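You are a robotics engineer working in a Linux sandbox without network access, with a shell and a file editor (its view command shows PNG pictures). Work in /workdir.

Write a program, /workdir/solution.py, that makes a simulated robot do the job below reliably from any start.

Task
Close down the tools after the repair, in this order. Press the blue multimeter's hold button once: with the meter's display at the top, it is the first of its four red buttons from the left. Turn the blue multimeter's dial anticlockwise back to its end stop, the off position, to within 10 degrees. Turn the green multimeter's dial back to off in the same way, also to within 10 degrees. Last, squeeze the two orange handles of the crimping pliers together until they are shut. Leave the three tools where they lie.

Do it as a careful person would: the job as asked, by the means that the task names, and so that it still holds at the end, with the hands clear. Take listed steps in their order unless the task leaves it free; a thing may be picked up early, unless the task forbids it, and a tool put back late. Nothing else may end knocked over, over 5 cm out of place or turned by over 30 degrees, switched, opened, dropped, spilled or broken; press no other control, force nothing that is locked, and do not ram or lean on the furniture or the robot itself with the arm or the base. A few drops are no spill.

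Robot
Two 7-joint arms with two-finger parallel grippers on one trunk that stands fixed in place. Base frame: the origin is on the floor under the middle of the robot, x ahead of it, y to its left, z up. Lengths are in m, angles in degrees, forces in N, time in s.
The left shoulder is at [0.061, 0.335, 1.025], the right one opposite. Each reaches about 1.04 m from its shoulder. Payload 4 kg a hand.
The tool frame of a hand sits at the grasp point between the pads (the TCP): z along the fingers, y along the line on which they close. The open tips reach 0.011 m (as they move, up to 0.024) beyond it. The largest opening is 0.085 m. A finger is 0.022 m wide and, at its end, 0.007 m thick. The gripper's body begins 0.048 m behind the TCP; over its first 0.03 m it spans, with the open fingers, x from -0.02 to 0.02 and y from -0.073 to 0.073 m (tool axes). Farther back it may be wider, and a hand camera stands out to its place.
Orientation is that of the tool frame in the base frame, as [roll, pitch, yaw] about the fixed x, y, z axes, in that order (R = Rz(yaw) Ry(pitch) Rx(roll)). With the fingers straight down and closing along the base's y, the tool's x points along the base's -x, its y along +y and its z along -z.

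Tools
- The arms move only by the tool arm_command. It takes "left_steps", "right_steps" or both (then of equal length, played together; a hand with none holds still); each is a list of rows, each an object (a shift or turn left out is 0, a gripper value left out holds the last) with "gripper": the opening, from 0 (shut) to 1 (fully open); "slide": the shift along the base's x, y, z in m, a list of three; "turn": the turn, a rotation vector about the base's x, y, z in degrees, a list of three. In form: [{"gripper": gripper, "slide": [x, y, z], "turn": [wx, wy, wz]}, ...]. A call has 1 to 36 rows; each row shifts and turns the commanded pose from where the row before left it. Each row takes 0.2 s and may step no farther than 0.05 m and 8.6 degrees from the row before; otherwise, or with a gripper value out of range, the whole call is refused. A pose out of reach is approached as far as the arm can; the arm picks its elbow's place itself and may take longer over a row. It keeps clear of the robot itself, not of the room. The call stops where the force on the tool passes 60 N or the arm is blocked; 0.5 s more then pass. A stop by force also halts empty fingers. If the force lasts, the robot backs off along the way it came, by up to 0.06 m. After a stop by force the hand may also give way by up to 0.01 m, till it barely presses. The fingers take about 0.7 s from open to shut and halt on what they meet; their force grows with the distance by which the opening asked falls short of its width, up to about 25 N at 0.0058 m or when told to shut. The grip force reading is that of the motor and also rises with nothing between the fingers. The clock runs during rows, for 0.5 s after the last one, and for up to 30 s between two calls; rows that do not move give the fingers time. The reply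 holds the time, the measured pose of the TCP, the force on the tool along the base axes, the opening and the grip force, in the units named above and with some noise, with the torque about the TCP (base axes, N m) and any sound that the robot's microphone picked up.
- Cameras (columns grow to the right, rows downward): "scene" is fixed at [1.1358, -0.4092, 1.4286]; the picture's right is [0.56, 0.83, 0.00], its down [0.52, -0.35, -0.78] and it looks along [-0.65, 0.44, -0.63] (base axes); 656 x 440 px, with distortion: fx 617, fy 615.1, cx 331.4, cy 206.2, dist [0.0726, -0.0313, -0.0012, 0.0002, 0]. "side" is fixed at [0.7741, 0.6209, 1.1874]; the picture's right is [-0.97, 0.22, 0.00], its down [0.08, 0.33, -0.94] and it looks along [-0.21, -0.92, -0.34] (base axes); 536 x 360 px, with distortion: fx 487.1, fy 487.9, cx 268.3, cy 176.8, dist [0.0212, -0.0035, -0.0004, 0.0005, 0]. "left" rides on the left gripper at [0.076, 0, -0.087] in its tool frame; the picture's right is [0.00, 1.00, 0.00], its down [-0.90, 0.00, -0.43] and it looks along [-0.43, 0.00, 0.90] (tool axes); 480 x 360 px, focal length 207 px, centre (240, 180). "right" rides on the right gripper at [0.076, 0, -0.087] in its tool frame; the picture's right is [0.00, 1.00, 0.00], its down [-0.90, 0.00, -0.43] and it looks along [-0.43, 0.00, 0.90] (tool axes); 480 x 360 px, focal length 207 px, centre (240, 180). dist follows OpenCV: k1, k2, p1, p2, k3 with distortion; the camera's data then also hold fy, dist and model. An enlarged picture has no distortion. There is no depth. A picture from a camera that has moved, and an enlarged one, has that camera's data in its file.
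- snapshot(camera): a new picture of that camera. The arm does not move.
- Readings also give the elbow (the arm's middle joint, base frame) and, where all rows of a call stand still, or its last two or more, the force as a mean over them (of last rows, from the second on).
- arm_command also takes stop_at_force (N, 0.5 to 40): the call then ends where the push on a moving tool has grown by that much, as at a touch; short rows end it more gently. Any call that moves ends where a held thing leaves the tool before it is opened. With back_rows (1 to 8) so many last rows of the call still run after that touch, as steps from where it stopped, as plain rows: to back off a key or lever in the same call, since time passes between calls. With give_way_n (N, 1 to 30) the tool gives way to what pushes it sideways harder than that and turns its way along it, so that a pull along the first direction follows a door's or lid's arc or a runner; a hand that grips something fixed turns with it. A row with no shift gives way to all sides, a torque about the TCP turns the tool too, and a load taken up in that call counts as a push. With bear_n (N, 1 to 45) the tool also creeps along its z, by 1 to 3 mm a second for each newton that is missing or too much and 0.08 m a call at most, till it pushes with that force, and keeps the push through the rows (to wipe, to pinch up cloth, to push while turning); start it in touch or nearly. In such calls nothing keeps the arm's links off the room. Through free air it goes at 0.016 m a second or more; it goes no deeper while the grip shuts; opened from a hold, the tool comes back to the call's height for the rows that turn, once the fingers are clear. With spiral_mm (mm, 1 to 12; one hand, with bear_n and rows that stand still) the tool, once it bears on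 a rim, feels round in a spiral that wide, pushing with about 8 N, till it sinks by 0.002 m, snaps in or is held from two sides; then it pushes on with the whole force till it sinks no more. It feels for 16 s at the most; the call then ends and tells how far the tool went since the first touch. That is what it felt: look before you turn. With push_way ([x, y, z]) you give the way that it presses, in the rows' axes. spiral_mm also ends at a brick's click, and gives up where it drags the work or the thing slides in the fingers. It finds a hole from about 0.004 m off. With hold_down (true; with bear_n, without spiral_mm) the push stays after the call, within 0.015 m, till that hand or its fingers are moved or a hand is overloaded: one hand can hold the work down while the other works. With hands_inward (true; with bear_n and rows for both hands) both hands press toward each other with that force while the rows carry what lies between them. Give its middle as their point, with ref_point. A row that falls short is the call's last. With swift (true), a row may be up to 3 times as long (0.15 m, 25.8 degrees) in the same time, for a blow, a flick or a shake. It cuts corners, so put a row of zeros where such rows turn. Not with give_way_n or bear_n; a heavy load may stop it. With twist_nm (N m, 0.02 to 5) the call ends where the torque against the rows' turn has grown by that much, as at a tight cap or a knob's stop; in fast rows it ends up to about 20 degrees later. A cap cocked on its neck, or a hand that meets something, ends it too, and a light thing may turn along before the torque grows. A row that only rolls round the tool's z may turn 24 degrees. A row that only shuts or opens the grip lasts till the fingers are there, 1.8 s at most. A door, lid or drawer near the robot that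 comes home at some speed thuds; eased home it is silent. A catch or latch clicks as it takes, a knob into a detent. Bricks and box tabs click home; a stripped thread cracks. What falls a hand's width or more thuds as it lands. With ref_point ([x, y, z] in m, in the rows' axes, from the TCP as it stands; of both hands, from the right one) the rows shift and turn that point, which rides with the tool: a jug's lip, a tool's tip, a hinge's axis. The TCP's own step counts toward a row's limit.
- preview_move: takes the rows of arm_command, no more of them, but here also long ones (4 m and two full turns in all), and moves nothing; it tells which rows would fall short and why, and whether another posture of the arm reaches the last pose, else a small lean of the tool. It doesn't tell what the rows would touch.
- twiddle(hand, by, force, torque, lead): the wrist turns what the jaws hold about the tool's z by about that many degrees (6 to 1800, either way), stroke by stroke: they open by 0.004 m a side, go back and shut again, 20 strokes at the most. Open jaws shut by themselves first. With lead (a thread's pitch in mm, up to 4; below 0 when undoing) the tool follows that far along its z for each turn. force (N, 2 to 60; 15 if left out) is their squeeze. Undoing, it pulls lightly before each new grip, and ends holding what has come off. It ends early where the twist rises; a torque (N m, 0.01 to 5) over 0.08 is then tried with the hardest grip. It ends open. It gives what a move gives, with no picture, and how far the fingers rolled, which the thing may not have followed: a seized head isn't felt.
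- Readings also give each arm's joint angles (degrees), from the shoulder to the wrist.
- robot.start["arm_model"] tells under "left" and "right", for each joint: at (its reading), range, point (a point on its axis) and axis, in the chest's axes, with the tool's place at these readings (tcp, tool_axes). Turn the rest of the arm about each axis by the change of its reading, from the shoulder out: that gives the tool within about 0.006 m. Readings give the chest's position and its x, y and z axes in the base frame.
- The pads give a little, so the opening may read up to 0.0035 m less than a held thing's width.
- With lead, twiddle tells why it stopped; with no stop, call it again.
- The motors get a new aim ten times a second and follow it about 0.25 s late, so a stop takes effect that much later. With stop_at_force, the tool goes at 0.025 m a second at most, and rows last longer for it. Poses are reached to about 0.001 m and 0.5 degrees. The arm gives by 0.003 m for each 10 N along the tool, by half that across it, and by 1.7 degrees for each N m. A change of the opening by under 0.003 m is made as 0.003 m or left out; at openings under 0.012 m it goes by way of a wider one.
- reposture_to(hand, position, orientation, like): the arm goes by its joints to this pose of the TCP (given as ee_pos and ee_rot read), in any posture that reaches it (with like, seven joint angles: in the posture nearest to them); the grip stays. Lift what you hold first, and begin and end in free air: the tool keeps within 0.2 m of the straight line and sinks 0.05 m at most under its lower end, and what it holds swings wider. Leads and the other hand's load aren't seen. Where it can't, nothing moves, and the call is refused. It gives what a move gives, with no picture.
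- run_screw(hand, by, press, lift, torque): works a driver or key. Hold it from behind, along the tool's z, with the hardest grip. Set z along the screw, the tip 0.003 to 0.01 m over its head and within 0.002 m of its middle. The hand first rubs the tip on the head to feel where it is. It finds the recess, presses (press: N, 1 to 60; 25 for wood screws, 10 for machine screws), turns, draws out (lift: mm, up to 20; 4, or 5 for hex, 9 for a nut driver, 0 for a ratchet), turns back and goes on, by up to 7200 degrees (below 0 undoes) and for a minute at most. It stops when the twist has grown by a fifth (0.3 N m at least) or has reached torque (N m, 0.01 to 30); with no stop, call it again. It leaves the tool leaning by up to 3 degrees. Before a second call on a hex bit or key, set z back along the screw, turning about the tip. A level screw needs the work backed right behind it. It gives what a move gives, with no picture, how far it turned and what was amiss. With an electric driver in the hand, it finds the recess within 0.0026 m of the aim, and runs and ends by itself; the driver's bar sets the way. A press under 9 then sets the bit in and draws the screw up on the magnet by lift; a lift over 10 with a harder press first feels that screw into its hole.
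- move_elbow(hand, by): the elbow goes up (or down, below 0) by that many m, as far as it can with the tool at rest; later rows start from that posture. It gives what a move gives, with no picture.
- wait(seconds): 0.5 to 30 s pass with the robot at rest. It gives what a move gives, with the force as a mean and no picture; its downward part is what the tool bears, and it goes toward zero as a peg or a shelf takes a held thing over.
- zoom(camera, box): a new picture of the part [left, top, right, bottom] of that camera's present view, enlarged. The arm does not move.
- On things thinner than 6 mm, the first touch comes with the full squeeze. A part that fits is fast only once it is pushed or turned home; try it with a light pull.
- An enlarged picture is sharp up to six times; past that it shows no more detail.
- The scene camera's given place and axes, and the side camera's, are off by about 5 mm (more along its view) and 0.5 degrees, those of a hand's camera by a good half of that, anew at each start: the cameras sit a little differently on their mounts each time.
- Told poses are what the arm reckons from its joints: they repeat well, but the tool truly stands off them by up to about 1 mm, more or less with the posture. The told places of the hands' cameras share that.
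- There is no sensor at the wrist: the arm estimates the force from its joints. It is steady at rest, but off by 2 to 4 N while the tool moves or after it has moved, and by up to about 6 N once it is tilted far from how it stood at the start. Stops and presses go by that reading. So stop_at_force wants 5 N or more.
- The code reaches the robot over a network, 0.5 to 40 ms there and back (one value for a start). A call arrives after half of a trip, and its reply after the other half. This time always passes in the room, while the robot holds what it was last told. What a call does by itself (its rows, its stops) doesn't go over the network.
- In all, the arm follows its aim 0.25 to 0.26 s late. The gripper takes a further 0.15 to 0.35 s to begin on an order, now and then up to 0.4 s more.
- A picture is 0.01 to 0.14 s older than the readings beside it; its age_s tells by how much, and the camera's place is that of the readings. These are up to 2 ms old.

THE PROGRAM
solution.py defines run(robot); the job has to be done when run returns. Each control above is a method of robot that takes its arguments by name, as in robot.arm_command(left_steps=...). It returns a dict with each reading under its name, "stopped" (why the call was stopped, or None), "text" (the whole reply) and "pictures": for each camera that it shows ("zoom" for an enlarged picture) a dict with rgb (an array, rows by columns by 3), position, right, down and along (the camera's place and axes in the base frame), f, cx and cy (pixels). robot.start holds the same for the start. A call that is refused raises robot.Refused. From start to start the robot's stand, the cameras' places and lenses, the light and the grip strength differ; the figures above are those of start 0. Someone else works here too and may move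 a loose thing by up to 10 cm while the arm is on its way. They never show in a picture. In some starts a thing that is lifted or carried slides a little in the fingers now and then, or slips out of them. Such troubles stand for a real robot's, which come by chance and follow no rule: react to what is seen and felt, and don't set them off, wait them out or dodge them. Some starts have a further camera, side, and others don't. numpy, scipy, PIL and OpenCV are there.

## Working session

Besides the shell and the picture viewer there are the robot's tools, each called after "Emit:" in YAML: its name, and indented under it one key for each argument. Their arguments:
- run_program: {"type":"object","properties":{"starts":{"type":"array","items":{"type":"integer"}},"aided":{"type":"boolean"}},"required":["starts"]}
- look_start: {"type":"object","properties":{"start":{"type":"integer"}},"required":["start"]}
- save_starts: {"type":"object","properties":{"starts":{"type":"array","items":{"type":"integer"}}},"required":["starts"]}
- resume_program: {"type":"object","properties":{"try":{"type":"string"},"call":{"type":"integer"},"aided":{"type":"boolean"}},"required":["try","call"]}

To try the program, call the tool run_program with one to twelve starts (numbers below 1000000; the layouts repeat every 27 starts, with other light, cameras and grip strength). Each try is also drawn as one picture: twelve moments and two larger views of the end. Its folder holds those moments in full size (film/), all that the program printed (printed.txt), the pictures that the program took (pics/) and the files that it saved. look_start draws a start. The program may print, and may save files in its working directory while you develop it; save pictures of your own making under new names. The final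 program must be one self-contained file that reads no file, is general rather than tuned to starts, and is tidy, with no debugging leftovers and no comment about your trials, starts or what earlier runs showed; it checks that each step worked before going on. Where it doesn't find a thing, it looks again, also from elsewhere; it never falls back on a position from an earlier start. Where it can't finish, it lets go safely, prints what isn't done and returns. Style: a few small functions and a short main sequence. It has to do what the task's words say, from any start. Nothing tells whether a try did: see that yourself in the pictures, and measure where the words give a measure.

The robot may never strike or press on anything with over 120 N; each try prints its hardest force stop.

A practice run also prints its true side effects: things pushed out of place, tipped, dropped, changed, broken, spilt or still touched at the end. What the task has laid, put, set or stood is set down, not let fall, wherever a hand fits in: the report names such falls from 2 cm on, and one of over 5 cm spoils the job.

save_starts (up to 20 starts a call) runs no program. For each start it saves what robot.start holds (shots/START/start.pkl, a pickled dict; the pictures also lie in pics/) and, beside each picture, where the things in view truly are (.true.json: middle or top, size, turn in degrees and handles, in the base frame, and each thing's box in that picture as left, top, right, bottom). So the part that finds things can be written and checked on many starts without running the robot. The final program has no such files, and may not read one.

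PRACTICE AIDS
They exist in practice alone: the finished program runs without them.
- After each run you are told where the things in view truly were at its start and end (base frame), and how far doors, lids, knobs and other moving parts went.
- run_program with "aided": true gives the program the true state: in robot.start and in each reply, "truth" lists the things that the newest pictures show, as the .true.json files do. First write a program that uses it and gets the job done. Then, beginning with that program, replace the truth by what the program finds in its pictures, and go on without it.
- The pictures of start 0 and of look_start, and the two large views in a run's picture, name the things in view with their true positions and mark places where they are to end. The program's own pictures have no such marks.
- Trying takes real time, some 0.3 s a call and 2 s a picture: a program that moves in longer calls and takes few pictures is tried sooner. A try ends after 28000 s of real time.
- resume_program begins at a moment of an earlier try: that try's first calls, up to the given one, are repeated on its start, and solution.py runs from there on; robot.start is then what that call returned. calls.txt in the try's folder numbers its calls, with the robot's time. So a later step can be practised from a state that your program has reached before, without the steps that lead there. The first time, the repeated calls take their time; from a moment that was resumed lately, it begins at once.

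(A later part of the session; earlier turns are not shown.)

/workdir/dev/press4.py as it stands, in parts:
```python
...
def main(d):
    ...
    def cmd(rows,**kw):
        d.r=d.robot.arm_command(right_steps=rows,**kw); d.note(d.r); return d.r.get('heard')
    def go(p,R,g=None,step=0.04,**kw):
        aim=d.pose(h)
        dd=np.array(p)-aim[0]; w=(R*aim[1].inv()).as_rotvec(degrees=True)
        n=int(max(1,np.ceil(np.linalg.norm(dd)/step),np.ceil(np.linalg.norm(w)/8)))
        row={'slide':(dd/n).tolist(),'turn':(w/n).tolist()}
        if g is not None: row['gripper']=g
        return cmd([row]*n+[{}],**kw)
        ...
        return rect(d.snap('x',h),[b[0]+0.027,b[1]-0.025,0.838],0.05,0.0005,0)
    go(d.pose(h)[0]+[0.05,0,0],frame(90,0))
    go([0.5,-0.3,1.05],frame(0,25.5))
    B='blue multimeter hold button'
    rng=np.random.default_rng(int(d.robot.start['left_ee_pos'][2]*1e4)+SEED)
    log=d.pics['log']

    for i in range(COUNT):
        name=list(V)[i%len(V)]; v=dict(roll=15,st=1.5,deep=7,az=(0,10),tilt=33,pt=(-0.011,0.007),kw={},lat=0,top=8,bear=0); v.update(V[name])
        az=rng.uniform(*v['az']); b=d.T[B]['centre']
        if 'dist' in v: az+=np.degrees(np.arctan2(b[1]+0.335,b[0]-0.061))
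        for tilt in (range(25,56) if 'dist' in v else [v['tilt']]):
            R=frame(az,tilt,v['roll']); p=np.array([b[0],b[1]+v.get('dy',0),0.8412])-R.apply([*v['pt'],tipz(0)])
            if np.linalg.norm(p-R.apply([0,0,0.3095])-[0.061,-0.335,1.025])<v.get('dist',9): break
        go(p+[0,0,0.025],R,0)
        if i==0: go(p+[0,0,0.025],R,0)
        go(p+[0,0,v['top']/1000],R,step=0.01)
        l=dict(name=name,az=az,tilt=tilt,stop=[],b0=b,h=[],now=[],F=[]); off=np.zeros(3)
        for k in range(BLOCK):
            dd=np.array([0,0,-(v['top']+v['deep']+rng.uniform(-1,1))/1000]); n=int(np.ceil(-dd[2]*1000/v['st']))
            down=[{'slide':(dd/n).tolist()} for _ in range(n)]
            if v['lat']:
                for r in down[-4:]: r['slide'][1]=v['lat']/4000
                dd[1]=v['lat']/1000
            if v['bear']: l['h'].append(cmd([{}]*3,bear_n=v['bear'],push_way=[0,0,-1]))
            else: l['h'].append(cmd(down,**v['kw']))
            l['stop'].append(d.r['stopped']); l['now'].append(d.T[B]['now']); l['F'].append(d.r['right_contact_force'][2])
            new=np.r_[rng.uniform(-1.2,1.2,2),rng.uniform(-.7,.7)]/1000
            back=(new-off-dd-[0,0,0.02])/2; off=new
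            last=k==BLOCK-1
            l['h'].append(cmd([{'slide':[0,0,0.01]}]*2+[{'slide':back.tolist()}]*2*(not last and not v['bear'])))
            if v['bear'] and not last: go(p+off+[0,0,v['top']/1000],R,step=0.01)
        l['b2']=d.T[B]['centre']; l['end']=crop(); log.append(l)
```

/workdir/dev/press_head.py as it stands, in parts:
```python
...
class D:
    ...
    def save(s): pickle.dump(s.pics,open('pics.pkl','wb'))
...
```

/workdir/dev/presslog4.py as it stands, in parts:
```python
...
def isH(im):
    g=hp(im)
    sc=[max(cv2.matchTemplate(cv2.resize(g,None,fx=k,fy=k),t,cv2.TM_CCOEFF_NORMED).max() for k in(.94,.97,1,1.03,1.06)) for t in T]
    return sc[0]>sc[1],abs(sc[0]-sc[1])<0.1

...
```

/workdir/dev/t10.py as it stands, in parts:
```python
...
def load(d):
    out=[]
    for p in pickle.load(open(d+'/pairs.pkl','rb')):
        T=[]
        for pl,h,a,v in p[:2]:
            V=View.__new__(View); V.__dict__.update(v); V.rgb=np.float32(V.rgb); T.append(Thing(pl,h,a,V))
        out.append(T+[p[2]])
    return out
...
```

View /workdir/runs/026_start21/film.png

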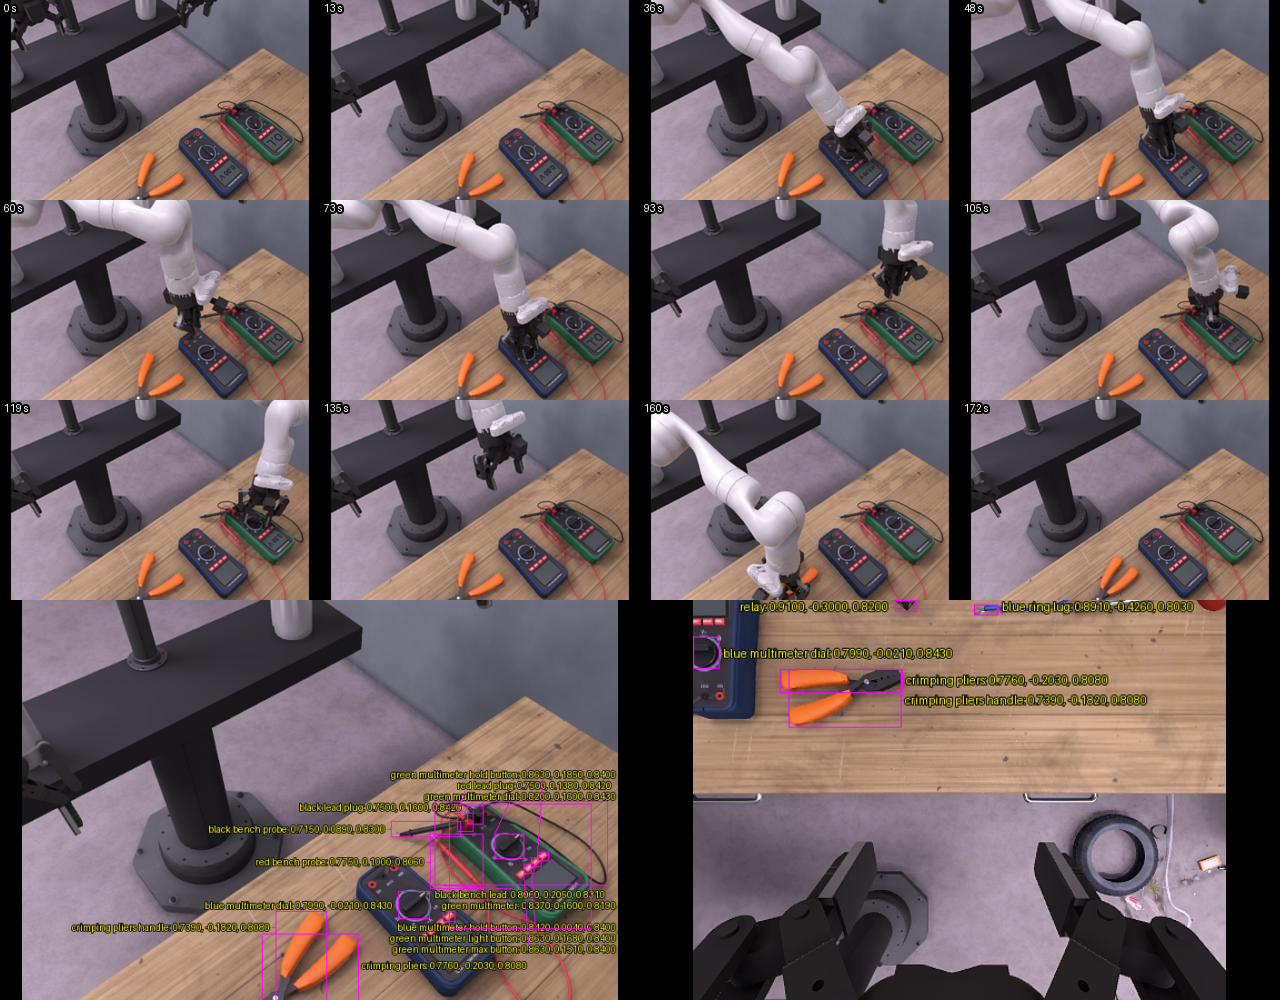

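Emit:
save_starts:
  starts: [14,15,16,22,23,24,25,26]

```text
shots/14: start.pkl, pics/000_scene.true.json, pics/000_right.true.json, pics/000_left.true.json, pics/000_side.true.json
shots/15: start.pkl, pics/000_scene.true.json, pics/000_right.true.json, pics/000_left.true.json, pics/000_side.true.json
shots/16: start.pkl, pics/000_scene.true.json, pics/000_right.true.json, pics/000_left.true.json, pics/000_side.true.json
shots/22: start.pkl, pics/000_scene.true.json, pics/000_right.true.json, pics/000_left.true.json, pics/000_side.true.json
shots/23: start.pkl, pics/000_scene.true.json, pics/000_right.true.json, pics/000_left.true.json, pics/000_side.true.json
shots/24: start.pkl, pics/000_scene.true.json, pics/000_right.true.json, pics/000_left.true.json, pics/000_side.true.json
shots/25: start.pkl, pics/000_scene.true.json, pics/000_right.true.json, pics/000_left.true.json, pics/000_side.true.json
shots/26: start.pkl, pics/000_scene.true.json, pics/000_right.true.json, pics/000_left.true.json, pics/000_side.true.json
```

```bash
cd /workdir && ls dev; grep -n "back_rows" dev/*.py | cut -c1-260; grep -l "back_rows" runs/*/calls.txt | head -20
```

```text
A.pkl
brief.py
head.py
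heads.py
press2.py
press3.py
press4.py
press_head.py
presslog.py
presslog2.py
presslog4.py
shim.py
show.py
t1.py
t10.py
t11.py
t2.py
t3.py
t4.py
t5.py
t6.py
t7.py
t8.py
t9.py
u.py
```

```bash
cd /workdir && python3 - <<'E'
import json,glob,pickle
for d in sorted(glob.glob('shots/*'),key=lambda s:int(s.split('/')[1])):
    T={}
    for f in glob.glob(d+'/pics/*.true.json'):
        j=json.load(open(f)); j=j if isinstance(j,list) else j.get('things',j)
        for t in j: T[t['name']]=t
    s=pickle.load(open(d+'/start.pkl','rb'))
    print(d,[T.get(k,{}).get('centre') for k in('blue multimeter dial','green multimeter dial','crimping pliers handle')],s['chest position'],s['right_joint angles'][6],s['left_joint angles'][6])
E
head -c 900 runs/026_start21/calls.txt; ls runs | sed 's/_start.*//' | uniq -c | tr '\n' ' '
```

```text
shots/0 [[0.8, -0.07, 0.843], [0.82, 0.11, 0.843], [0.726, -0.238, 0.808]] [-0.0003, 0.0001, 1.0248] 141.4 142.2
shots/1 [[0.8, 0.03, 0.843], [0.82, 0.21, 0.843], [0.726, -0.138, 0.808]] [0.0, 0.0, 1.0248] 141.8 144.9
shots/2 [[0.8, -0.02, 0.843], [0.82, 0.16, 0.843], [0.726, -0.188, 0.808]] [-0.0, 0.0, 1.0248] 144.7 142.6
shots/3 [[0.8, -0.07, 0.843], [0.82, 0.11, 0.843], [0.726, -0.238, 0.808]] [0.0, -0.0, 1.0247] 149.0 139.8
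shots/4 [[0.8, 0.03, 0.843], [0.82, 0.21, 0.843], [0.726, -0.138, 0.808]] [-0.0001, 0.0002, 1.0248] 138.7 145.4
shots/5 [[0.8, -0.02, 0.843], [0.82, 0.16, 0.843], [0.726, -0.188, 0.808]] [-0.0001, 0.0001, 1.0249] 141.7 146.2
shots/6 [[0.8, -0.07, 0.843], [0.82, 0.11, 0.843], [0.726, -0.238, 0.808]] [-0.0001, -0.0001, 1.0248] 140.9 145.7
shots/7 [[0.8, 0.03, 0.843], [0.82, 0.21, 0.843], [0.726, -0.138, 0.808]] [0.0002, 0.0002, 1.0248] 146.8 140.5
shots/8 [[0.8, -0.02, 0.843], [0.82, 0.16, 0.843], [0.726, -0.188, 0.808]] [0.0, 0.0, 1.0247] 138.6 134.3
shots/9 [[0.8, -0.07, 0.843], [0.82, 0.11, 0.843], [0.726, -0.238, 0.808]] [0.0002, 0.0002, 1.0248] 132.5 143.4
shots/10 [[0.8, 0.03, 0.843], [0.82, 0.21, 0.843], [0.726, -0.138, 0.808]] [0.0, -0.0002, 1.0248] 141.2 149.5
shots/11 [[0.8, -0.02, 0.843], [0.82, 0.16, 0.843], [0.726, -0.188, 0.808]] [0.0001, -0.0, 1.0248] 139.9 151.4
shots/12 [[0.8, -0.07, 0.843], [0.82, 0.11, 0.843], [0.726, -0.238, 0.808]] [0.0001, 0.0002, 1.0248] 138.2 142.7
shots/13 [[0.8, 0.03, 0.843], [0.82, 0.21, 0.843], [0.726, -0.138, 0.808]] [0.0, 0.0001, 1.0246] 142.9 154.1
shots/14 [[0.8, -0.02, 0.843], [0.82, 0.16, 0.843], [0.726, -0.188, 0.808]] [-0.0001, -0.0001, 1.0248] 138.2 152.3
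shots/15 [[0.8, -0.07, 0.843], [0.82, 0.11, 0.843], [0.726, -0.238, 0.808]] [-0.0002, 0.0002, 1.0249] 142.3 141.3
shots/16 [[0.8, 0.03, 0.843], [0.82, 0.21, 0.843], [0.726, -0.138, 0.808]] [0.0002, -0.0, 1.0249] 143.9 140.2
shots/22 [[0.8, -0.02, 0.843], [0.82, 0.16, 0.843], [0.726, -0.188, 0.808]] [0.0, 0.0, 1.0249] 150.3 148.0
shots/23 [[0.8, -0.02, 0.843], [0.82, 0.16, 0.843], [0.726, -0.188, 0.808]] [0.0, -0.0001, 1.0247] 141.2 150.1
shots/24 [[0.8, -0.02, 0.843], [0.82, 0.16, 0.843], [0.726, -0.188, 0.808]] [0.0, -0.0, 1.0247] 147.7 152.2
shots/25 [[0.8, -0.02, 0.843], [0.82, 0.16, 0.843], [0.726, -0.188, 0.808]] [0.0, -0.0002, 1.0248] 146.4 147.7
shots/26 [[0.8, -0.02, 0.843], [0.82, 0.16, 0.843], [0.726, -0.188, 0.808]] [0.0001, -0.0, 1.0247] 139.2 149.9
1 1.2 s arm_command
2 4.5 s arm_command
3 8.1 s arm_command
4 8.1 s snapshot
5 8.2 s zoom
6 9.8 s arm_command
7 13.2 s arm_command
8 16.7 s arm_command
9 16.8 s snapshot
10 16.8 s zoom
11 20.5 s arm_command
12 21.6 s arm_command
13 21.7 s snapshot
14 23.4 s arm_command
15 24.5 s arm_command
16 24.6 s snapshot
17 24.6 s zoom
18 26.8 s arm_command
19 28.7 s arm_command
20 28.8 s snapshot
21 30.8 s arm_command
22 35.9 s arm_command
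23 37.4 s arm_command
24 39.4 s arm_command
25 41.5 s arm_command
26 41.6 s snapshot
27 41.6 s zoom
28 43.6 s arm_command
29 45.3 s arm_command
30 45.3 s snapshot
31 47.7 s arm_command
32 49.3 s arm_command
33 50.2 s arm_command
34 55.1 s arm_command
35 56.7 s arm_command
36 58.0 s arm_command
37 60.2 s arm_command
38 62.3 s arm_command
39 62.3 s snapshot
40 62.4 s zoom
41 64.1 s arm_command
42 66.4 s arm_command
43 66.5 s snapshot
44 68.8 s arm_command
45 70.4 s      1 002       1 003       1 004       1 005       1 006       1 007       1 008       1 009       1 010       1 011       1 012       2 013       3 014       3 015       9 016       1 017       4 018       6 019       1 020       1 021       8 022       7 023       3 024       3 025       3 026 
```

```bash
cd /workdir && grep push_button runs/025_*/log.txt | grep click | cut -c1-180; python3 - <<'E'
s=open('/workdir/dev/press4.py').read()
s=s.replace("top=8,bear=0)","top=8,bear=0,lift=10,back=0)")
a=s.index("        for k in range(BLOCK):"); b=s.index("        l['b2']")
s=s[:a]+'''        for k in range(BLOCK):
            dd=np.array([0,0,-(v['top']+v['deep']+rng.uniform(-2,0.7))/1000]); n=min(int(np.ceil(-dd[2]*1000/v['st'])),34 if v['back'] else 35)
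            down=[{'slide':(dd/n).tolist()} for _ in range(n)]
            up=[{'slide':[0,0,v['lift']/1000]}]*(2 if v['lift']<15 else 1)
            l['h'].append(cmd(down+up,back_rows=len(up),**v['kw']) if v['back'] else cmd(down+[{}],**v['kw']))
            l['stop'].append(d.r['stopped']); l['now'].append(d.T[B]['now']); l['F'].append(d.r['right_contact_force'][2])
            new=np.r_[rng.uniform(-1.2,1.2,2),rng.uniform(-.7,.7)]/1000
            back=(new-off-dd-[0,0,len(up)*v['lift']/1000])/3; off=new
            last=k==BLOCK-1
            if v['back'] or l['stop'][-1]:
                if not v['back']: cmd(up)
                l['h'].append(go(p+off+[0,0,0.012 if last else v['top']/1000],R,step=0.01))
            else: l['h'].append(cmd(up+[{'slide':back.tolist()}]*3*(not last)+[{'slide':[0,0,0.02-v['lift']/1000]}]*(last and v['lift']>15)))
'''+s[b:]
s+='''
COUNT=5*120; SEED=5; BLOCK=6
K=dict(az=(-22,-18),top=4,deep=8,dist=.66,st=.6,kw=dict(stop_at_force=35))
V={'base':K,'slow':dict(K,st=.4),'lift40':dict(K,lift=40),'far':dict(K,dist=.685,st=.5),
'back':dict(K,st=.5,deep=10,back=1,kw=dict(stop_at_force=10))}
'''
open('/workdir/dev/press5.py','w').write(s)
E
cat dev/head.py dev/u.py dev/press5.py > solution.py; sed -i 's/^COUNT=5\*120/COUNT=5*2/' solution.py; python3 -c "import solution"
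```

```text
runs/025_start17/log.txt:    right press_hold/push_button/travel 24 t=35.9 Pose([0.8374, 0.0039, 0.8643], [19.0, -35.9, -8.1]) F [-1.2, -0.7, 4.7] w 0.0 q46 [55.1, 31.8, 27.1, -45.
runs/025_start18/log.txt:    right press_hold/push_button/travel 24 t=36.3 Pose([0.8379, -0.0449, 0.8648], [18.2, -32.8, -10.3]) F [-5.0, -2.2, 6.9] w 0.0 q46 [56.1, 37.5, 31.6, -4
runs/025_start19/log.txt:    right press_hold/push_button/travel 22 t=35.4 Pose([0.8359, 0.0534, 0.8645], [20.3, -41.4, -7.2]) F [-3.4, -1.0, 6.2] w 0.0 q46 [56.7, 13.9, 17.6, -38.
```

Emit:
run_program:
  starts: [3]
  aided: true

```text
start 3: the program ran to its end; ended at 444 s after 153 calls; force stops 0; side effects: none; picture: runs/028_start3/film.png
truly, at the start (base frame, m): blue multimeter hold button middle [0.843, -0.045, 0.84], slid to -0.0 (shut 0.0, open 0.002); blue multimeter dial middle [0.8, -0.07, 0.843], turned to 90.0 degrees (shut 0.0, open 180.0); green multimeter dial middle [0.82, 0.11, 0.843], turned to 135.0 degrees (shut 0.0, open 180.0); crimping pliers handle middle [0.726, -0.238, 0.808], turned to 24.0 degrees (shut 0.0, open 28.0); black bench probe middle [0.715, 0.039, 0.83], turned -138.0 degrees; black lead plug middle [0.751, 0.11, 0.842], turned -90.0 degrees; red lead plug middle [0.751, 0.088, 0.842], turned -90.0 degrees; black bench lead middle [0.806, 0.155, 0.831]; red bench probe middle [0.775, 0.051, 0.806], turned 175.0 degrees
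truly, at the end (base frame, m): blue multimeter hold button middle [0.844, -0.045, 0.84], slid to -0.0 (shut 0.0, open 0.002); blue multimeter dial middle [0.801, -0.07, 0.843], turned to 90.0 degrees (shut 0.0, open 180.0); green multimeter dial middle [0.82, 0.11, 0.843], turned to 135.0 degrees (shut 0.0, open 180.0); crimping pliers handle middle [0.726, -0.238, 0.808], turned to 24.0 degrees (shut 0.0, open 28.0); blue multimeter light button middle [0.844, -0.061, 0.84], slid to -0.0 (shut 0.0, open 0.002); blue multimeter max button middle [0.844, -0.078, 0.84], slid to -0.0 (shut 0.0, open 0.002); blue multimeter rel button middle [0.844, -0.095, 0.84], slid to -0.0 (shut 0.0, open 0.002); blue multimeter middle [0.818, -0.07, 0.819], turned -90.0 degrees; red bench lead middle [0.862, 0.03, 0.81]; red bench probe middle [0.775, 0.051, 0.806], turned 175.0 degrees; green multimeter rel button middle [0.863, 0.085, 0.84], slid to -0.0 (shut 0.0, open 0.002); green multimeter max button middle [0.863, 0.101, 0.84], slid to -0.0 (shut 0.0, open 0.002); black bench probe middle [0.715, 0.039, 0.83], turned -138.0 degrees; red lead plug middle [0.751, 0.088, 0.842], turned -90.0 degrees; blown fuse middle [0.918, -0.163, 0.802], turned -30.0 degrees; green multimeter middle [0.837, 0.11, 0.819], turned -90.0 degrees
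truly, parts that move: blue multimeter hold button slides from 0 (shut) to 2 (open) mm: -0 at the start, -0 to 1.5 on the way, -0 at the end; blue multimeter dial turns from 0 (shut) to 180 (open) degrees: 90 at the start, 90 to 90 on the way, 90 at the end; green multimeter dial turns from 0 (shut) to 180 (open) degrees: 135 at the start, 135 to 135 on the way, 135 at the end; crimping pliers handle turns from 0 (shut) to 28 (open) degrees: 24 at the start, 24 to 24 on the way, 24 at the end; blue multimeter light button slides from 0 (shut) to 2 (open) mm: -0 at the start, -0 to -0 on the way, -0 at the end; blue multimeter max button slides from 0 (shut) to 2 (open) mm: -0 at the start, -0 to -0 on the way, -0 at the end; blue multimeter rel button slides from 0 (shut) to 2 (open) mm: -0 at the start, -0 to -0 on the way, -0 at the end; green multimeter rel button slides from 0 (shut) to 2 (open) mm: -0 at the start, -0 to -0 on the way, -0 at the end
```

```bash
cd /workdir; python3 dev/presslog4.py runs/028_start3; python3 - <<'E'
import pickle
for l in pickle.load(open('/workdir/runs/028_start3/pics.pkl','rb'))['log']: print(l['name'],l['tilt'],l['F'],[bool(s) for s in l['stop']],l['now'])
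E
```

```text
base {'n': 12} F 8.8 [0]
slow {'n': 12} F 6.8 [0]
lift40 {'n': 12, 'BAD': 1} F 7.7 [1]
far {'mv': 1, 'n': 12, 'BAD': 1} F 7.6 [1]
back {'n': 12} F 0.8 [0]
base 33 [6.6, 8.9, 7.4, 8.7, 9.8, 10.1] [False, False, False, False, False, False] [0.0015, 0.0015, 0.0015, 0.0015, 0.0015, 0.0015]
slow 33 [6.3, 8.1, 7.2, 6.5, 6.5, 6.5] [False, False, False, False, False, False] [0.0015, 0.0015, 0.0015, 0.0015, 0.0015, 0.0015]
lift40 33 [7.6, 6.8, 5.5, 7.8, 8.7, 7.4] [False, False, False, False, False, False] [0.0015, 0.0015, 0.0015, 0.0015, 0.0015, 0.0015]
far 28 [7.3, 5.7, 6.7, 7.5, 7.6, 9.8] [False, False, False, False, False, False] [0.0015, 0.0015, 0.0015, 0.0015, 0.0015, 0.0015]
back 33 [0.0, 1.0, 0.2, 0.3, 1.6, 0.0] [False, False, False, False, False, False] [-0.0, -0.0, -0.0, -0.0, -0.0, -0.0]
base 33 [6.3, 8.4, 8.9, 9.6, 7.9, 8.9] [False, False, False, False, False, False] [0.0015, 0.0015, 0.0015, 0.0015, 0.0015, 0.0015]
slow 33 [5.0, 7.4, 8.8, 8.0, 8.8, 6.5] [False, False, False, False, False, False] [0.0015, 0.0015, 0.0015, 0.0015, 0.0015, 0.0015]
lift40 33 [7.6, 6.3, 10.0, 8.9, 9.4, 8.3] [False, False, False, False, False, False] [0.0015, 0.0015, 0.0015, 0.0015, 0.0015, 0.0015]
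far 28 [8.8, 7.4, 9.3, 10.1, 6.9, 8.7] [False, False, False, False, False, False] [0.0015, 0.0015, 0.0015, 0.0015, 0.0015, 0.0015]
back 33 [1.7, 0.6, 0.9, 1.4, 0.5, 1.9] [False, False, False, False, False, False] [-0.0, -0.0, -0.0, -0.0, -0.0, -0.0]
```

```bash
cd /workdir && python3 - <<'E'
import pickle,sys,numpy as np
from PIL import Image
sys.argv=['x']
exec(open('/workdir/dev/presslog4.py').read())
L=pickle.load(open('/workdir/runs/028_start3/pics.pkl','rb'))['log']
print([isH(l['end']) for l in L])
Image.fromarray(np.vstack([np.hstack([l['end'] for l in L[k:k+5]]) for k in(0,5)])).save('m.png')
E
ls -la --time-style=full-iso runs/028_start3/pics | awk '{print $7}' | sort | sed -n '2p;$p'
```

```text
[(np.False_, np.False_), (np.False_, np.False_), (np.False_, np.False_), (np.True_, np.False_), (np.True_, np.False_), (np.True_, np.False_), (np.True_, np.False_), (np.False_, np.False_), (np.False_, np.False_), (np.False_, np.False_)]
00:00:00.000000000
08:01:52.180513581
```

View /workdir/m.png

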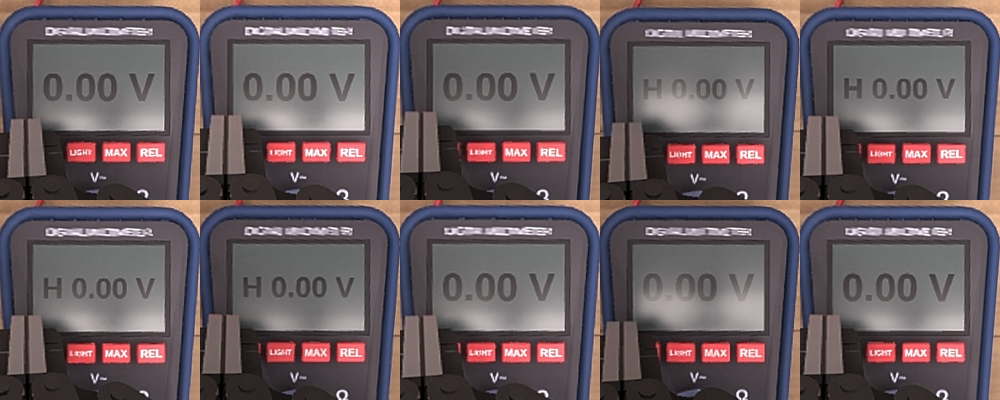

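```bash
cd /workdir && cat >> dev/press5.py <<'E'
V['vslow']=dict(K,top=2,st=.25); V['fast']=dict(K,top=8,st=16,kw={}); COUNT=7*60
E
cat dev/head.py dev/u.py dev/press5.py > solution.py; python3 -c "import solution"
```

```text
(no output)
```

Emit:
run_program:
  starts: [0,1,2,3,4,5]
  aided: true

```text
start 0: the program crashed; ended at 10837 s after 3854 calls; force stops 0; side effects: none; picture: runs/029_start0/film.png
truly, at the start (base frame, m): blue multimeter hold button middle [0.843, -0.045, 0.84], slid to -0.0 (shut 0.0, open 0.002); blue multimeter dial middle [0.8, -0.07, 0.843], turned to 90.0 degrees (shut 0.0, open 180.0); green multimeter dial middle [0.82, 0.11, 0.843], turned to 135.0 degrees (shut 0.0, open 180.0); crimping pliers handle middle [0.726, -0.238, 0.808], turned to 24.0 degrees (shut 0.0, open 28.0); black bench probe middle [0.715, 0.039, 0.83], turned -138.0 degrees; black lead plug middle [0.751, 0.11, 0.842], turned -90.0 degrees; red lead plug middle [0.751, 0.088, 0.842], turned -90.0 degrees; crimping pliers middle [0.783, -0.252, 0.808], turned -90.0 degrees; red bench probe middle [0.775, 0.051, 0.806], turned 175.0 degrees; black bench lead middle [0.806, 0.155, 0.831]
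truly, at the end (base frame, m): blue multimeter hold button middle [0.852, -0.044, 0.84], slid to -0.0 (shut 0.0, open 0.002); blue multimeter dial middle [0.81, -0.071, 0.843], turned to 90.0 degrees (shut 0.0, open 180.0); green multimeter dial middle [0.82, 0.11, 0.843], turned to 135.0 degrees (shut 0.0, open 180.0); crimping pliers handle middle [0.726, -0.238, 0.808], turned to 24.0 degrees (shut 0.0, open 28.0); blue multimeter light button middle [0.852, -0.061, 0.84], slid to -0.0 (shut 0.0, open 0.002); blue multimeter max button middle [0.853, -0.078, 0.84], slid to -0.0 (shut 0.0, open 0.002); blue multimeter rel button middle [0.854, -0.095, 0.84], slid to -0.0 (shut 0.0, open 0.002); blue multimeter middle [0.827, -0.071, 0.819], turned -87.0 degrees; red bench lead middle [0.863, 0.032, 0.81]; green multimeter rel button middle [0.863, 0.085, 0.84], slid to -0.0 (shut 0.0, open 0.002); red bench probe middle [0.776, 0.053, 0.806], turned 177.0 degrees; green multimeter max button middle [0.863, 0.101, 0.84], slid to -0.0 (shut 0.0, open 0.002); blown fuse middle [0.918, -0.163, 0.802], turned -30.0 degrees; black bench probe middle [0.715, 0.039, 0.83], turned -138.0 degrees; red lead plug middle [0.751, 0.088, 0.842], turned -90.0 degrees; green multimeter middle [0.837, 0.11, 0.819], turned -90.0 degrees
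truly, parts that move: blue multimeter hold button slides from 0 (shut) to 2 (open) mm: -0 at the start, -0 to 1.5 on the way, -0 at the end; blue multimeter dial turns from 0 (shut) to 180 (open) degrees: 90 at the start, 90 to 90 on the way, 90 at the end; green multimeter dial turns from 0 (shut) to 180 (open) degrees: 135 at the start, 135 to 135 on the way, 135 at the end; crimping pliers handle turns from 0 (shut) to 28 (open) degrees: 24 at the start, 24 to 24 on the way, 24 at the end; blue multimeter rel button slides from 0 (shut) to 2 (open) mm: -0 at the start, -0 to -0 on the way, -0 at the end; blue multimeter max button slides from 0 (shut) to 2 (open) mm: -0 at the start, -0 to -0 on the way, -0 at the end; blue multimeter light button slides from 0 (shut) to 2 (open) mm: -0 at the start, -0 to -0 on the way, -0 at the end; green multimeter rel button slides from 0 (shut) to 2 (open) mm: -0 at the start, -0 to -0 on the way, -0 at the end
Traceback (most recent call last):
  File "solution.py", line 77, in run
    try: main(d)
         ~~~~^^^
  File "solution.py", line 114, in main
    l['h'].append(cmd(down+up,back_rows=len(up),**v['kw']) if v['back'] else cmd(down+[{}],**v['kw']))
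                  ~~~^^^^^^^^^^^^^^^^^^^^^^^^^^^^^^^^^^^^^
  File "solution.py", line 82, in cmd
    d.r=d.robot.arm_command(right_steps=rows,**kw); d.note(d.r); return d.r.get('heard')
        ~~~~~~~~~~~~~~~~~~~^^^^^^^^^^^^^^^^^^^^^^^
Refused: the controller broke the call off; the robot may have moved

start 1: the program crashed; ended at 10572 s after 3794 calls; force stops 0; side effects: meter hold is still touched; picture: runs/029_start1/film.png
truly, at the start (base frame, m): blue multimeter hold button middle [0.843, 0.055, 0.84], slid to -0.0 (shut 0.0, open 0.002); blue multimeter dial middle [0.8, 0.03, 0.843], turned to 90.0 degrees (shut 0.0, open 180.0); green multimeter dial middle [0.82, 0.21, 0.843], turned to 135.0 degrees (shut 0.0, open 180.0); crimping pliers handle middle [0.726, -0.138, 0.808], turned to 24.0 degrees (shut 0.0, open 28.0); black bench probe middle [0.715, 0.139, 0.83], turned -138.0 degrees; red lead plug middle [0.751, 0.188, 0.842], turned -90.0 degrees; black lead plug middle [0.751, 0.21, 0.842], turned -90.0 degrees
truly, at the end (base frame, m): blue multimeter hold button middle [0.835, 0.063, 0.838], slid to 0.0013 (shut 0.0, open 0.002); blue multimeter dial middle [0.803, 0.025, 0.843], turned to 90.0 degrees (shut 0.0, open 180.0); green multimeter dial middle [0.82, 0.21, 0.843], turned to 135.0 degrees (shut 0.0, open 180.0); crimping pliers handle middle [0.726, -0.138, 0.808], turned to 24.0 degrees (shut 0.0, open 28.0); blue multimeter light button middle [0.841, 0.047, 0.84], slid to -0.0 (shut 0.0, open 0.002); blue multimeter max button middle [0.846, 0.032, 0.84], slid to -0.0 (shut 0.0, open 0.002); blue multimeter middle [0.819, 0.03, 0.819], turned -70.0 degrees; blue multimeter rel button middle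 [0.852, 0.016, 0.84], slid to -0.0 (shut 0.0, open 0.002); red bench lead middle [0.864, 0.133, 0.81]; red bench probe middle [0.781, 0.16, 0.806], turned 175.0 degrees; green multimeter rel button middle [0.863, 0.185, 0.84], slid to -0.0 (shut 0.0, open 0.002); black bench probe middle [0.716, 0.139, 0.828], turned -139.0 degrees; green multimeter max button middle [0.863, 0.202, 0.84], slid to -0.0 (shut 0.0, open 0.002); red lead plug middle [0.751, 0.188, 0.842], turned -90.0 degrees; green multimeter middle [0.837, 0.21, 0.819], turned -90.0 degrees; green multimeter light button middle [0.863, 0.218, 0.84], slid to -0.0 (shut 0.0, open 0.002)
truly, parts that move: blue multimeter hold button slides from 0 (shut) to 2 (open) mm: -0 at the start, -0 to 1.5 on the way, 1.3 at the end; blue multimeter dial turns from 0 (shut) to 180 (open) degrees: 90 at the start, 90 to 90 on the way, 90 at the end; green multimeter dial turns from 0 (shut) to 180 (open) degrees: 135 at the start, 135 to 135 on the way, 135 at the end; crimping pliers handle turns from 0 (shut) to 28 (open) degrees: 24 at the start, 24 to 24 on the way, 24 at the end; blue multimeter light button slides from 0 (shut) to 2 (open) mm: -0 at the start, -0 to -0 on the way, -0 at the end; blue multimeter max button slides from 0 (shut) to 2 (open) mm: -0 at the start, -0 to -0 on the way, -0 at the end; blue multimeter rel button slides from 0 (shut) to 2 (open) mm: -0 at the start, -0 to -0 on the way, -0 at the end; green multimeter rel button slides from 0 (shut) to 2 (open) mm: -0 at the start, -0 to -0 on the way, -0 at the end
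Traceback (most recent call last):
  File "solution.py", line 77, in run
    try: main(d)
         ~~~~^^^
  File "solution.py", line 114, in main
    l['h'].append(cmd(down+up,back_rows=len(up),**v['kw']) if v['back'] else cmd(down+[{}],**v['kw']))
                                                                             ~~~^^^^^^^^^^^^^^^^^^^^^
  File "solution.py", line 82, in cmd
    d.r=d.robot.arm_command(right_steps=rows,**kw); d.note(d.r); return d.r.get('heard')
        ~~~~~~~~~~~~~~~~~~~^^^^^^^^^^^^^^^^^^^^^^^
Refused: the controller broke the call off; the robot may have moved

start 2: the program ran to its end; ended at 17564 s after 6303 calls; force stops 0; side effects: none; picture: runs/029_start2/film.png
truly, at the start (base frame, m): blue multimeter hold button middle [0.843, 0.005, 0.84], slid to -0.0 (shut 0.0, open 0.002); blue multimeter dial middle [0.8, -0.02, 0.843], turned to 90.0 degrees (shut 0.0, open 180.0); green multimeter dial middle [0.82, 0.16, 0.843], turned to 135.0 degrees (shut 0.0, open 180.0); crimping pliers handle middle [0.726, -0.188, 0.808], turned to 24.0 degrees (shut 0.0, open 28.0); black bench probe middle [0.715, 0.089, 0.83], turned -138.0 degrees; red lead plug middle [0.751, 0.138, 0.842], turned -90.0 degrees; black lead plug middle [0.751, 0.16, 0.842], turned -90.0 degrees; red bench probe middle [0.775, 0.101, 0.806], turned 175.0 degrees
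truly, at the end (base frame, m): blue multimeter hold button middle [0.836, 0.026, 0.84], slid to -0.0 (shut 0.0, open 0.002); blue multimeter dial middle [0.808, -0.015, 0.843], turned to 90.0 degrees (shut 0.0, open 180.0); green multimeter dial middle [0.82, 0.16, 0.843], turned to 135.0 degrees (shut 0.0, open 180.0); crimping pliers handle middle [0.726, -0.188, 0.808], turned to 24.0 degrees (shut 0.0, open 28.0); blue multimeter light button middle [0.843, 0.011, 0.84], slid to -0.0 (shut 0.0, open 0.002); blue multimeter max button middle [0.85, -0.004, 0.84], slid to -0.0 (shut 0.0, open 0.002); blue multimeter rel button middle [0.858, -0.019, 0.84], slid to -0.0 (shut 0.0, open 0.002); blue multimeter middle [0.823, -0.008, 0.819], turned -64.0 degrees; red bench lead middle [0.866, 0.085, 0.809]; red bench probe middle [0.782, 0.09, 0.808], turned -165.0 degrees; green multimeter rel button middle [0.863, 0.135, 0.84], slid to -0.0 (shut 0.0, open 0.002); black bench probe middle [0.717, 0.09, 0.827], turned -139.0 degrees; green multimeter max button middle [0.863, 0.151, 0.84], slid to -0.0 (shut 0.0, open 0.002); red lead plug middle [0.751, 0.138, 0.842], turned -90.0 degrees; green multimeter middle [0.837, 0.16, 0.819], turned -90.0 degrees; green multimeter light button middle [0.863, 0.168, 0.84], slid to -0.0 (shut 0.0, open 0.002)
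truly, parts that move: blue multimeter hold button slides from 0 (shut) to 2 (open) mm: -0 at the start, -0 to 1.5 on the way, -0 at the end; blue multimeter dial turns from 0 (shut) to 180 (open) degrees: 90 at the start, 90 to 90 on the way, 90 at the end; green multimeter dial turns from 0 (shut) to 180 (open) degrees: 135 at the start, 135 to 135 on the way, 135 at the end; crimping pliers handle turns from 0 (shut) to 28 (open) degrees: 24 at the start, 24 to 24 on the way, 24 at the end; blue multimeter light button slides from 0 (shut) to 2 (open) mm: -0 at the start, -0 to -0 on the way, -0 at the end; blue multimeter max button slides from 0 (shut) to 2 (open) mm: -0 at the start, -0 to -0 on the way, -0 at the end; blue multimeter rel button slides from 0 (shut) to 2 (open) mm: -0 at the start, -0 to -0 on the way, -0 at the end; green multimeter rel button slides from 0 (shut) to 2 (open) mm: -0 at the start, -0 to -0 on the way, -0 at the end

start 3: the simulator could not run this start; take another

start 4: the program crashed; ended at 10387 s after 3734 calls; force stops 0; side effects: meter hold is still touched; picture: runs/029_start4/film.png
truly, at the start (base frame, m): blue multimeter hold button middle [0.843, 0.055, 0.84], slid to -0.0 (shut 0.0, open 0.002); blue multimeter dial middle [0.8, 0.03, 0.843], turned to 90.0 degrees (shut 0.0, open 180.0); green multimeter dial middle [0.82, 0.21, 0.843], turned to 135.0 degrees (shut 0.0, open 180.0); crimping pliers handle middle [0.726, -0.138, 0.808], turned to 24.0 degrees (shut 0.0, open 28.0); black bench probe middle [0.715, 0.139, 0.83], turned -138.0 degrees; red lead plug middle [0.751, 0.188, 0.842], turned -90.0 degrees; black lead plug middle [0.751, 0.21, 0.842], turned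 -90.0 degrees; red bench probe middle [0.775, 0.151, 0.806], turned 175.0 degrees
truly, at the end (base frame, m): blue multimeter hold button middle [0.833, 0.083, 0.839], slid to 0.0008 (shut 0.0, open 0.002); blue multimeter dial middle [0.797, 0.048, 0.843], turned to 90.0 degrees (shut 0.0, open 180.0); green multimeter dial middle [0.82, 0.21, 0.843], turned to 135.0 degrees (shut 0.0, open 180.0); crimping pliers handle middle [0.726, -0.138, 0.808], turned to 24.0 degrees (shut 0.0, open 28.0); blue multimeter light button middle [0.837, 0.067, 0.84], slid to -0.0 (shut 0.0, open 0.002); blue multimeter max button middle [0.841, 0.051, 0.84], slid to -0.0 (shut 0.0, open 0.002); blue multimeter middle [0.813, 0.052, 0.819], turned -76.0 degrees; blue multimeter rel button middle [0.845, 0.034, 0.84], slid to -0.0 (shut 0.0, open 0.002); red bench lead middle [0.863, 0.136, 0.81]; red bench probe middle [0.772, 0.157, 0.806], turned -175.0 degrees; green multimeter rel button middle [0.863, 0.185, 0.84], slid to -0.0 (shut 0.0, open 0.002); green multimeter max button middle [0.863, 0.201, 0.84], slid to -0.0 (shut 0.0, open 0.002); black bench probe middle [0.715, 0.139, 0.83], turned -138.0 degrees; red lead plug middle [0.751, 0.188, 0.842], turned -90.0 degrees; green multimeter middle [0.837, 0.21, 0.819], turned -90.0 degrees; green multimeter light button middle [0.863, 0.218, 0.84], slid to -0.0 (shut 0.0, open 0.002)
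truly, parts that move: blue multimeter hold button slides from 0 (shut) to 2 (open) mm: -0 at the start, -0 to 1.5 on the way, 0.8 at the end; blue multimeter dial turns from 0 (shut) to 180 (open) degrees: 90 at the start, 90 to 90 on the way, 90 at the end; green multimeter dial turns from 0 (shut) to 180 (open) degrees: 135 at the start, 135 to 135 on the way, 135 at the end; crimping pliers handle turns from 0 (shut) to 28 (open) degrees: 24 at the start, 24 to 24 on the way, 24 at the end; blue multimeter light button slides from 0 (shut) to 2 (open) mm: -0 at the start, -0 to -0 on the way, -0 at the end; blue multimeter max button slides from 0 (shut) to 2 (open) mm: -0 at the start, -0 to -0 on the way, -0 at the end; blue multimeter rel button slides from 0 (shut) to 2 (open) mm: -0 at the start, -0 to -0 on the way, -0 at the end; green multimeter rel button slides from 0 (shut) to 2 (open) mm: -0 at the start, -0 to -0 on the way, -0 at the end
Traceback (most recent call last):
  File "solution.py", line 77, in run
    try: main(d)
         ~~~~^^^
  File "solution.py", line 114, in main
    l['h'].append(cmd(down+up,back_rows=len(up),**v['kw']) if v['back'] else cmd(down+[{}],**v['kw']))
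                                                                             ~~~^^^^^^^^^^^^^^^^^^^^^
  File "solution.py", line 82, in cmd
    d.r=d.robot.arm_command(right_steps=rows,**kw); d.note(d.r); return d.r.get('heard')
        ~~~~~~~~~~~~~~~~~~~^^^^^^^^^^^^^^^^^^^^^^^
Refused: the controller broke the call off; the robot may have moved

start 5: the program crashed; ended at 10661 s after 3817 calls; force stops 0; side effects: none; picture: runs/029_start5/film.png
truly, at the start (base frame, m): blue multimeter hold button middle [0.843, 0.005, 0.84], slid to -0.0 (shut 0.0, open 0.002); blue multimeter dial middle [0.8, -0.02, 0.843], turned to 90.0 degrees (shut 0.0, open 180.0); green multimeter dial middle [0.82, 0.16, 0.843], turned to 135.0 degrees (shut 0.0, open 180.0); crimping pliers handle middle [0.726, -0.188, 0.808], turned to 24.0 degrees (shut 0.0, open 28.0); black bench probe middle [0.715, 0.089, 0.83], turned -138.0 degrees; black lead plug middle [0.751, 0.16, 0.842], turned -90.0 degrees; red lead plug middle [0.751, 0.138, 0.842], turned -90.0 degrees; black bench lead middle [0.806, 0.205, 0.831]; red bench probe middle [0.775, 0.101, 0.806], turned 175.0 degrees; green multimeter middle [0.837, 0.16, 0.819], turned -90.0 degrees; green multimeter hold button middle [0.863, 0.185, 0.84], slid to -0.0 (shut 0.0, open 0.002); green multimeter light button middle [0.863, 0.168, 0.84], slid to -0.0 (shut 0.0, open 0.002); green multimeter max button middle [0.863, 0.151, 0.84], slid to -0.0 (shut 0.0, open 0.002); green multimeter rel button middle [0.863, 0.135, 0.84], slid to -0.0 (shut 0.0, open 0.002); blue multimeter middle [0.817, -0.02, 0.819], turned -90.0 degrees; blue multimeter light button middle [0.843, -0.012, 0.84],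 slid to -0.0 (shut 0.0, open 0.002)
truly, at the end (base frame, m): blue multimeter hold button middle [0.841, 0.011, 0.84], slid to -0.0 (shut 0.0, open 0.002); blue multimeter dial middle [0.802, -0.02, 0.843], turned to 90.0 degrees (shut 0.0, open 180.0); green multimeter dial middle [0.82, 0.16, 0.843], turned to 135.0 degrees (shut 0.0, open 180.0); crimping pliers handle middle [0.726, -0.188, 0.808], turned to 24.0 degrees (shut 0.0, open 28.0); blue multimeter light button middle [0.844, -0.006, 0.84], slid to -0.0 (shut 0.0, open 0.002); blue multimeter max button middle [0.846, -0.022, 0.84], slid to -0.0 (shut 0.0, open 0.002); blue multimeter middle [0.819, -0.018, 0.819], turned -82.0 degrees; blue multimeter rel button middle [0.848, -0.039, 0.84], slid to -0.0 (shut 0.0, open 0.002); red bench lead middle [0.862, 0.083, 0.81]; red bench probe middle [0.772, 0.103, 0.806], turned 179.0 degrees; green multimeter rel button middle [0.863, 0.135, 0.84], slid to -0.0 (shut 0.0, open 0.002); black bench probe middle [0.715, 0.088, 0.83], turned -138.0 degrees; green multimeter max button middle [0.863, 0.151, 0.84], slid to -0.0 (shut 0.0, open 0.002); red lead plug middle [0.751, 0.138, 0.842], turned -90.0 degrees; green multimeter middle [0.837, 0.16, 0.819], turned -90.0 degrees; green multimeter light button middle [0.863, 0.168, 0.84], slid to -0.0 (shut 0.0, open 0.002)
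truly, parts that move: blue multimeter hold button slides from 0 (shut) to 2 (open) mm: -0 at the start, -0 to 1.5 on the way, -0 at the end; blue multimeter dial turns from 0 (shut) to 180 (open) degrees: 90 at the start, 90 to 90 on the way, 90 at the end; green multimeter dial turns from 0 (shut) to 180 (open) degrees: 135 at the start, 135 to 135 on the way, 135 at the end; crimping pliers handle turns from 0 (shut) to 28 (open) degrees: 24 at the start, 24 to 24 on the way, 24 at the end; green multimeter hold button slides from 0 (shut) to 2 (open) mm: -0 at the start, -0 to -0 on the way, -0 at the end; green multimeter light button slides from 0 (shut) to 2 (open) mm: -0 at the start, -0 to -0 on the way, -0 at the end; green multimeter max button slides from 0 (shut) to 2 (open) mm: -0 at the start, -0 to -0 on the way, -0 at the end; green multimeter rel button slides from 0 (shut) to 2 (open) mm: -0 at the start, -0 to -0 on the way, -0 at the end
Traceback (most recent call last):
  File "solution.py", line 77, in run
    try: main(d)
         ~~~~^^^
  File "solution.py", line 122, in main
    else: l['h'].append(cmd(up+[{'slide':back.tolist()}]*3*(not last)+[{'slide':[0,0,0.02-v['lift']/1000]}]*(last and v['lift']>15)))
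                        ~~~^^^^^^^^^^^^^^^^^^^^^^^^^^^^^^^^^^^^^^^^^^^^^^^^^^^^^^^^^^^^^^^^^^^^^^^^^^^^^^^^^^^^^^^^^^^^^^^^^^^^^^^^^
  File "solution.py", line 82, in cmd
    d.r=d.robot.arm_command(right_steps=rows,**kw); d.note(d.r); return d.r.get('heard')
        ~~~~~~~~~~~~~~~~~~~^^^^^^^^^^^^^^^^^^^^^^^
Refused: the controller broke the call off; the robot may have moved
```

```bash
cd /workdir; cat sol.py dev/shim.py > solution.py; ls runs/029*/pics.pkl; python3 dev/presslog4.py $(ls runs/029*/pics.pkl | xargs -n1 dirname)
```

```text
runs/029_start0/pics.pkl
runs/029_start1/pics.pkl
runs/029_start2/pics.pkl
runs/029_start4/pics.pkl
runs/029_start5/pics.pkl
base {'mv': -12, 'n': 1236, 'BAD': 5, 'unsure': 15, 'kick': 1} F 6.0 [0, 3, 2, 0, 0]
slow {'mv': -1, 'n': 1236, 'BAD': 10, 'unsure': 18, 'kick': 2} F 5.7 [1, 3, 6, 0, 0]
lift40 {'mv': -256, 'n': 1218, 'BAD': 10, 'unsure': 20, 'multi': 1, 'kick': 81, 'skip': 2} F 6.1 [2, 2, 5, 1, 0]
far {'mv': 12, 'n': 1224, 'BAD': 12, 'unsure': 18, 'kick': 4} F 5.7 [1, 3, 6, 1, 1]
back {'mv': 59, 'n': 1218, 'BAD': 15, 'unsure': 21, 'multi': 1, 'kick': 5} F -0.6 [1, 5, 9, 0, 0]
vslow {'mv': -56, 'n': 978, 'BAD': 33, 'unsure': 19, 'multi': 4, 'kick': 2, 'skip': 40} F 6.2 [3, 10, 11, 6, 3]
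fast {'mv': 263, 'n': 1218, 'BAD': 30, 'unsure': 21, 'multi': 34, 'kick': 95} F 4.4 [15, 2, 3, 5, 5]
```

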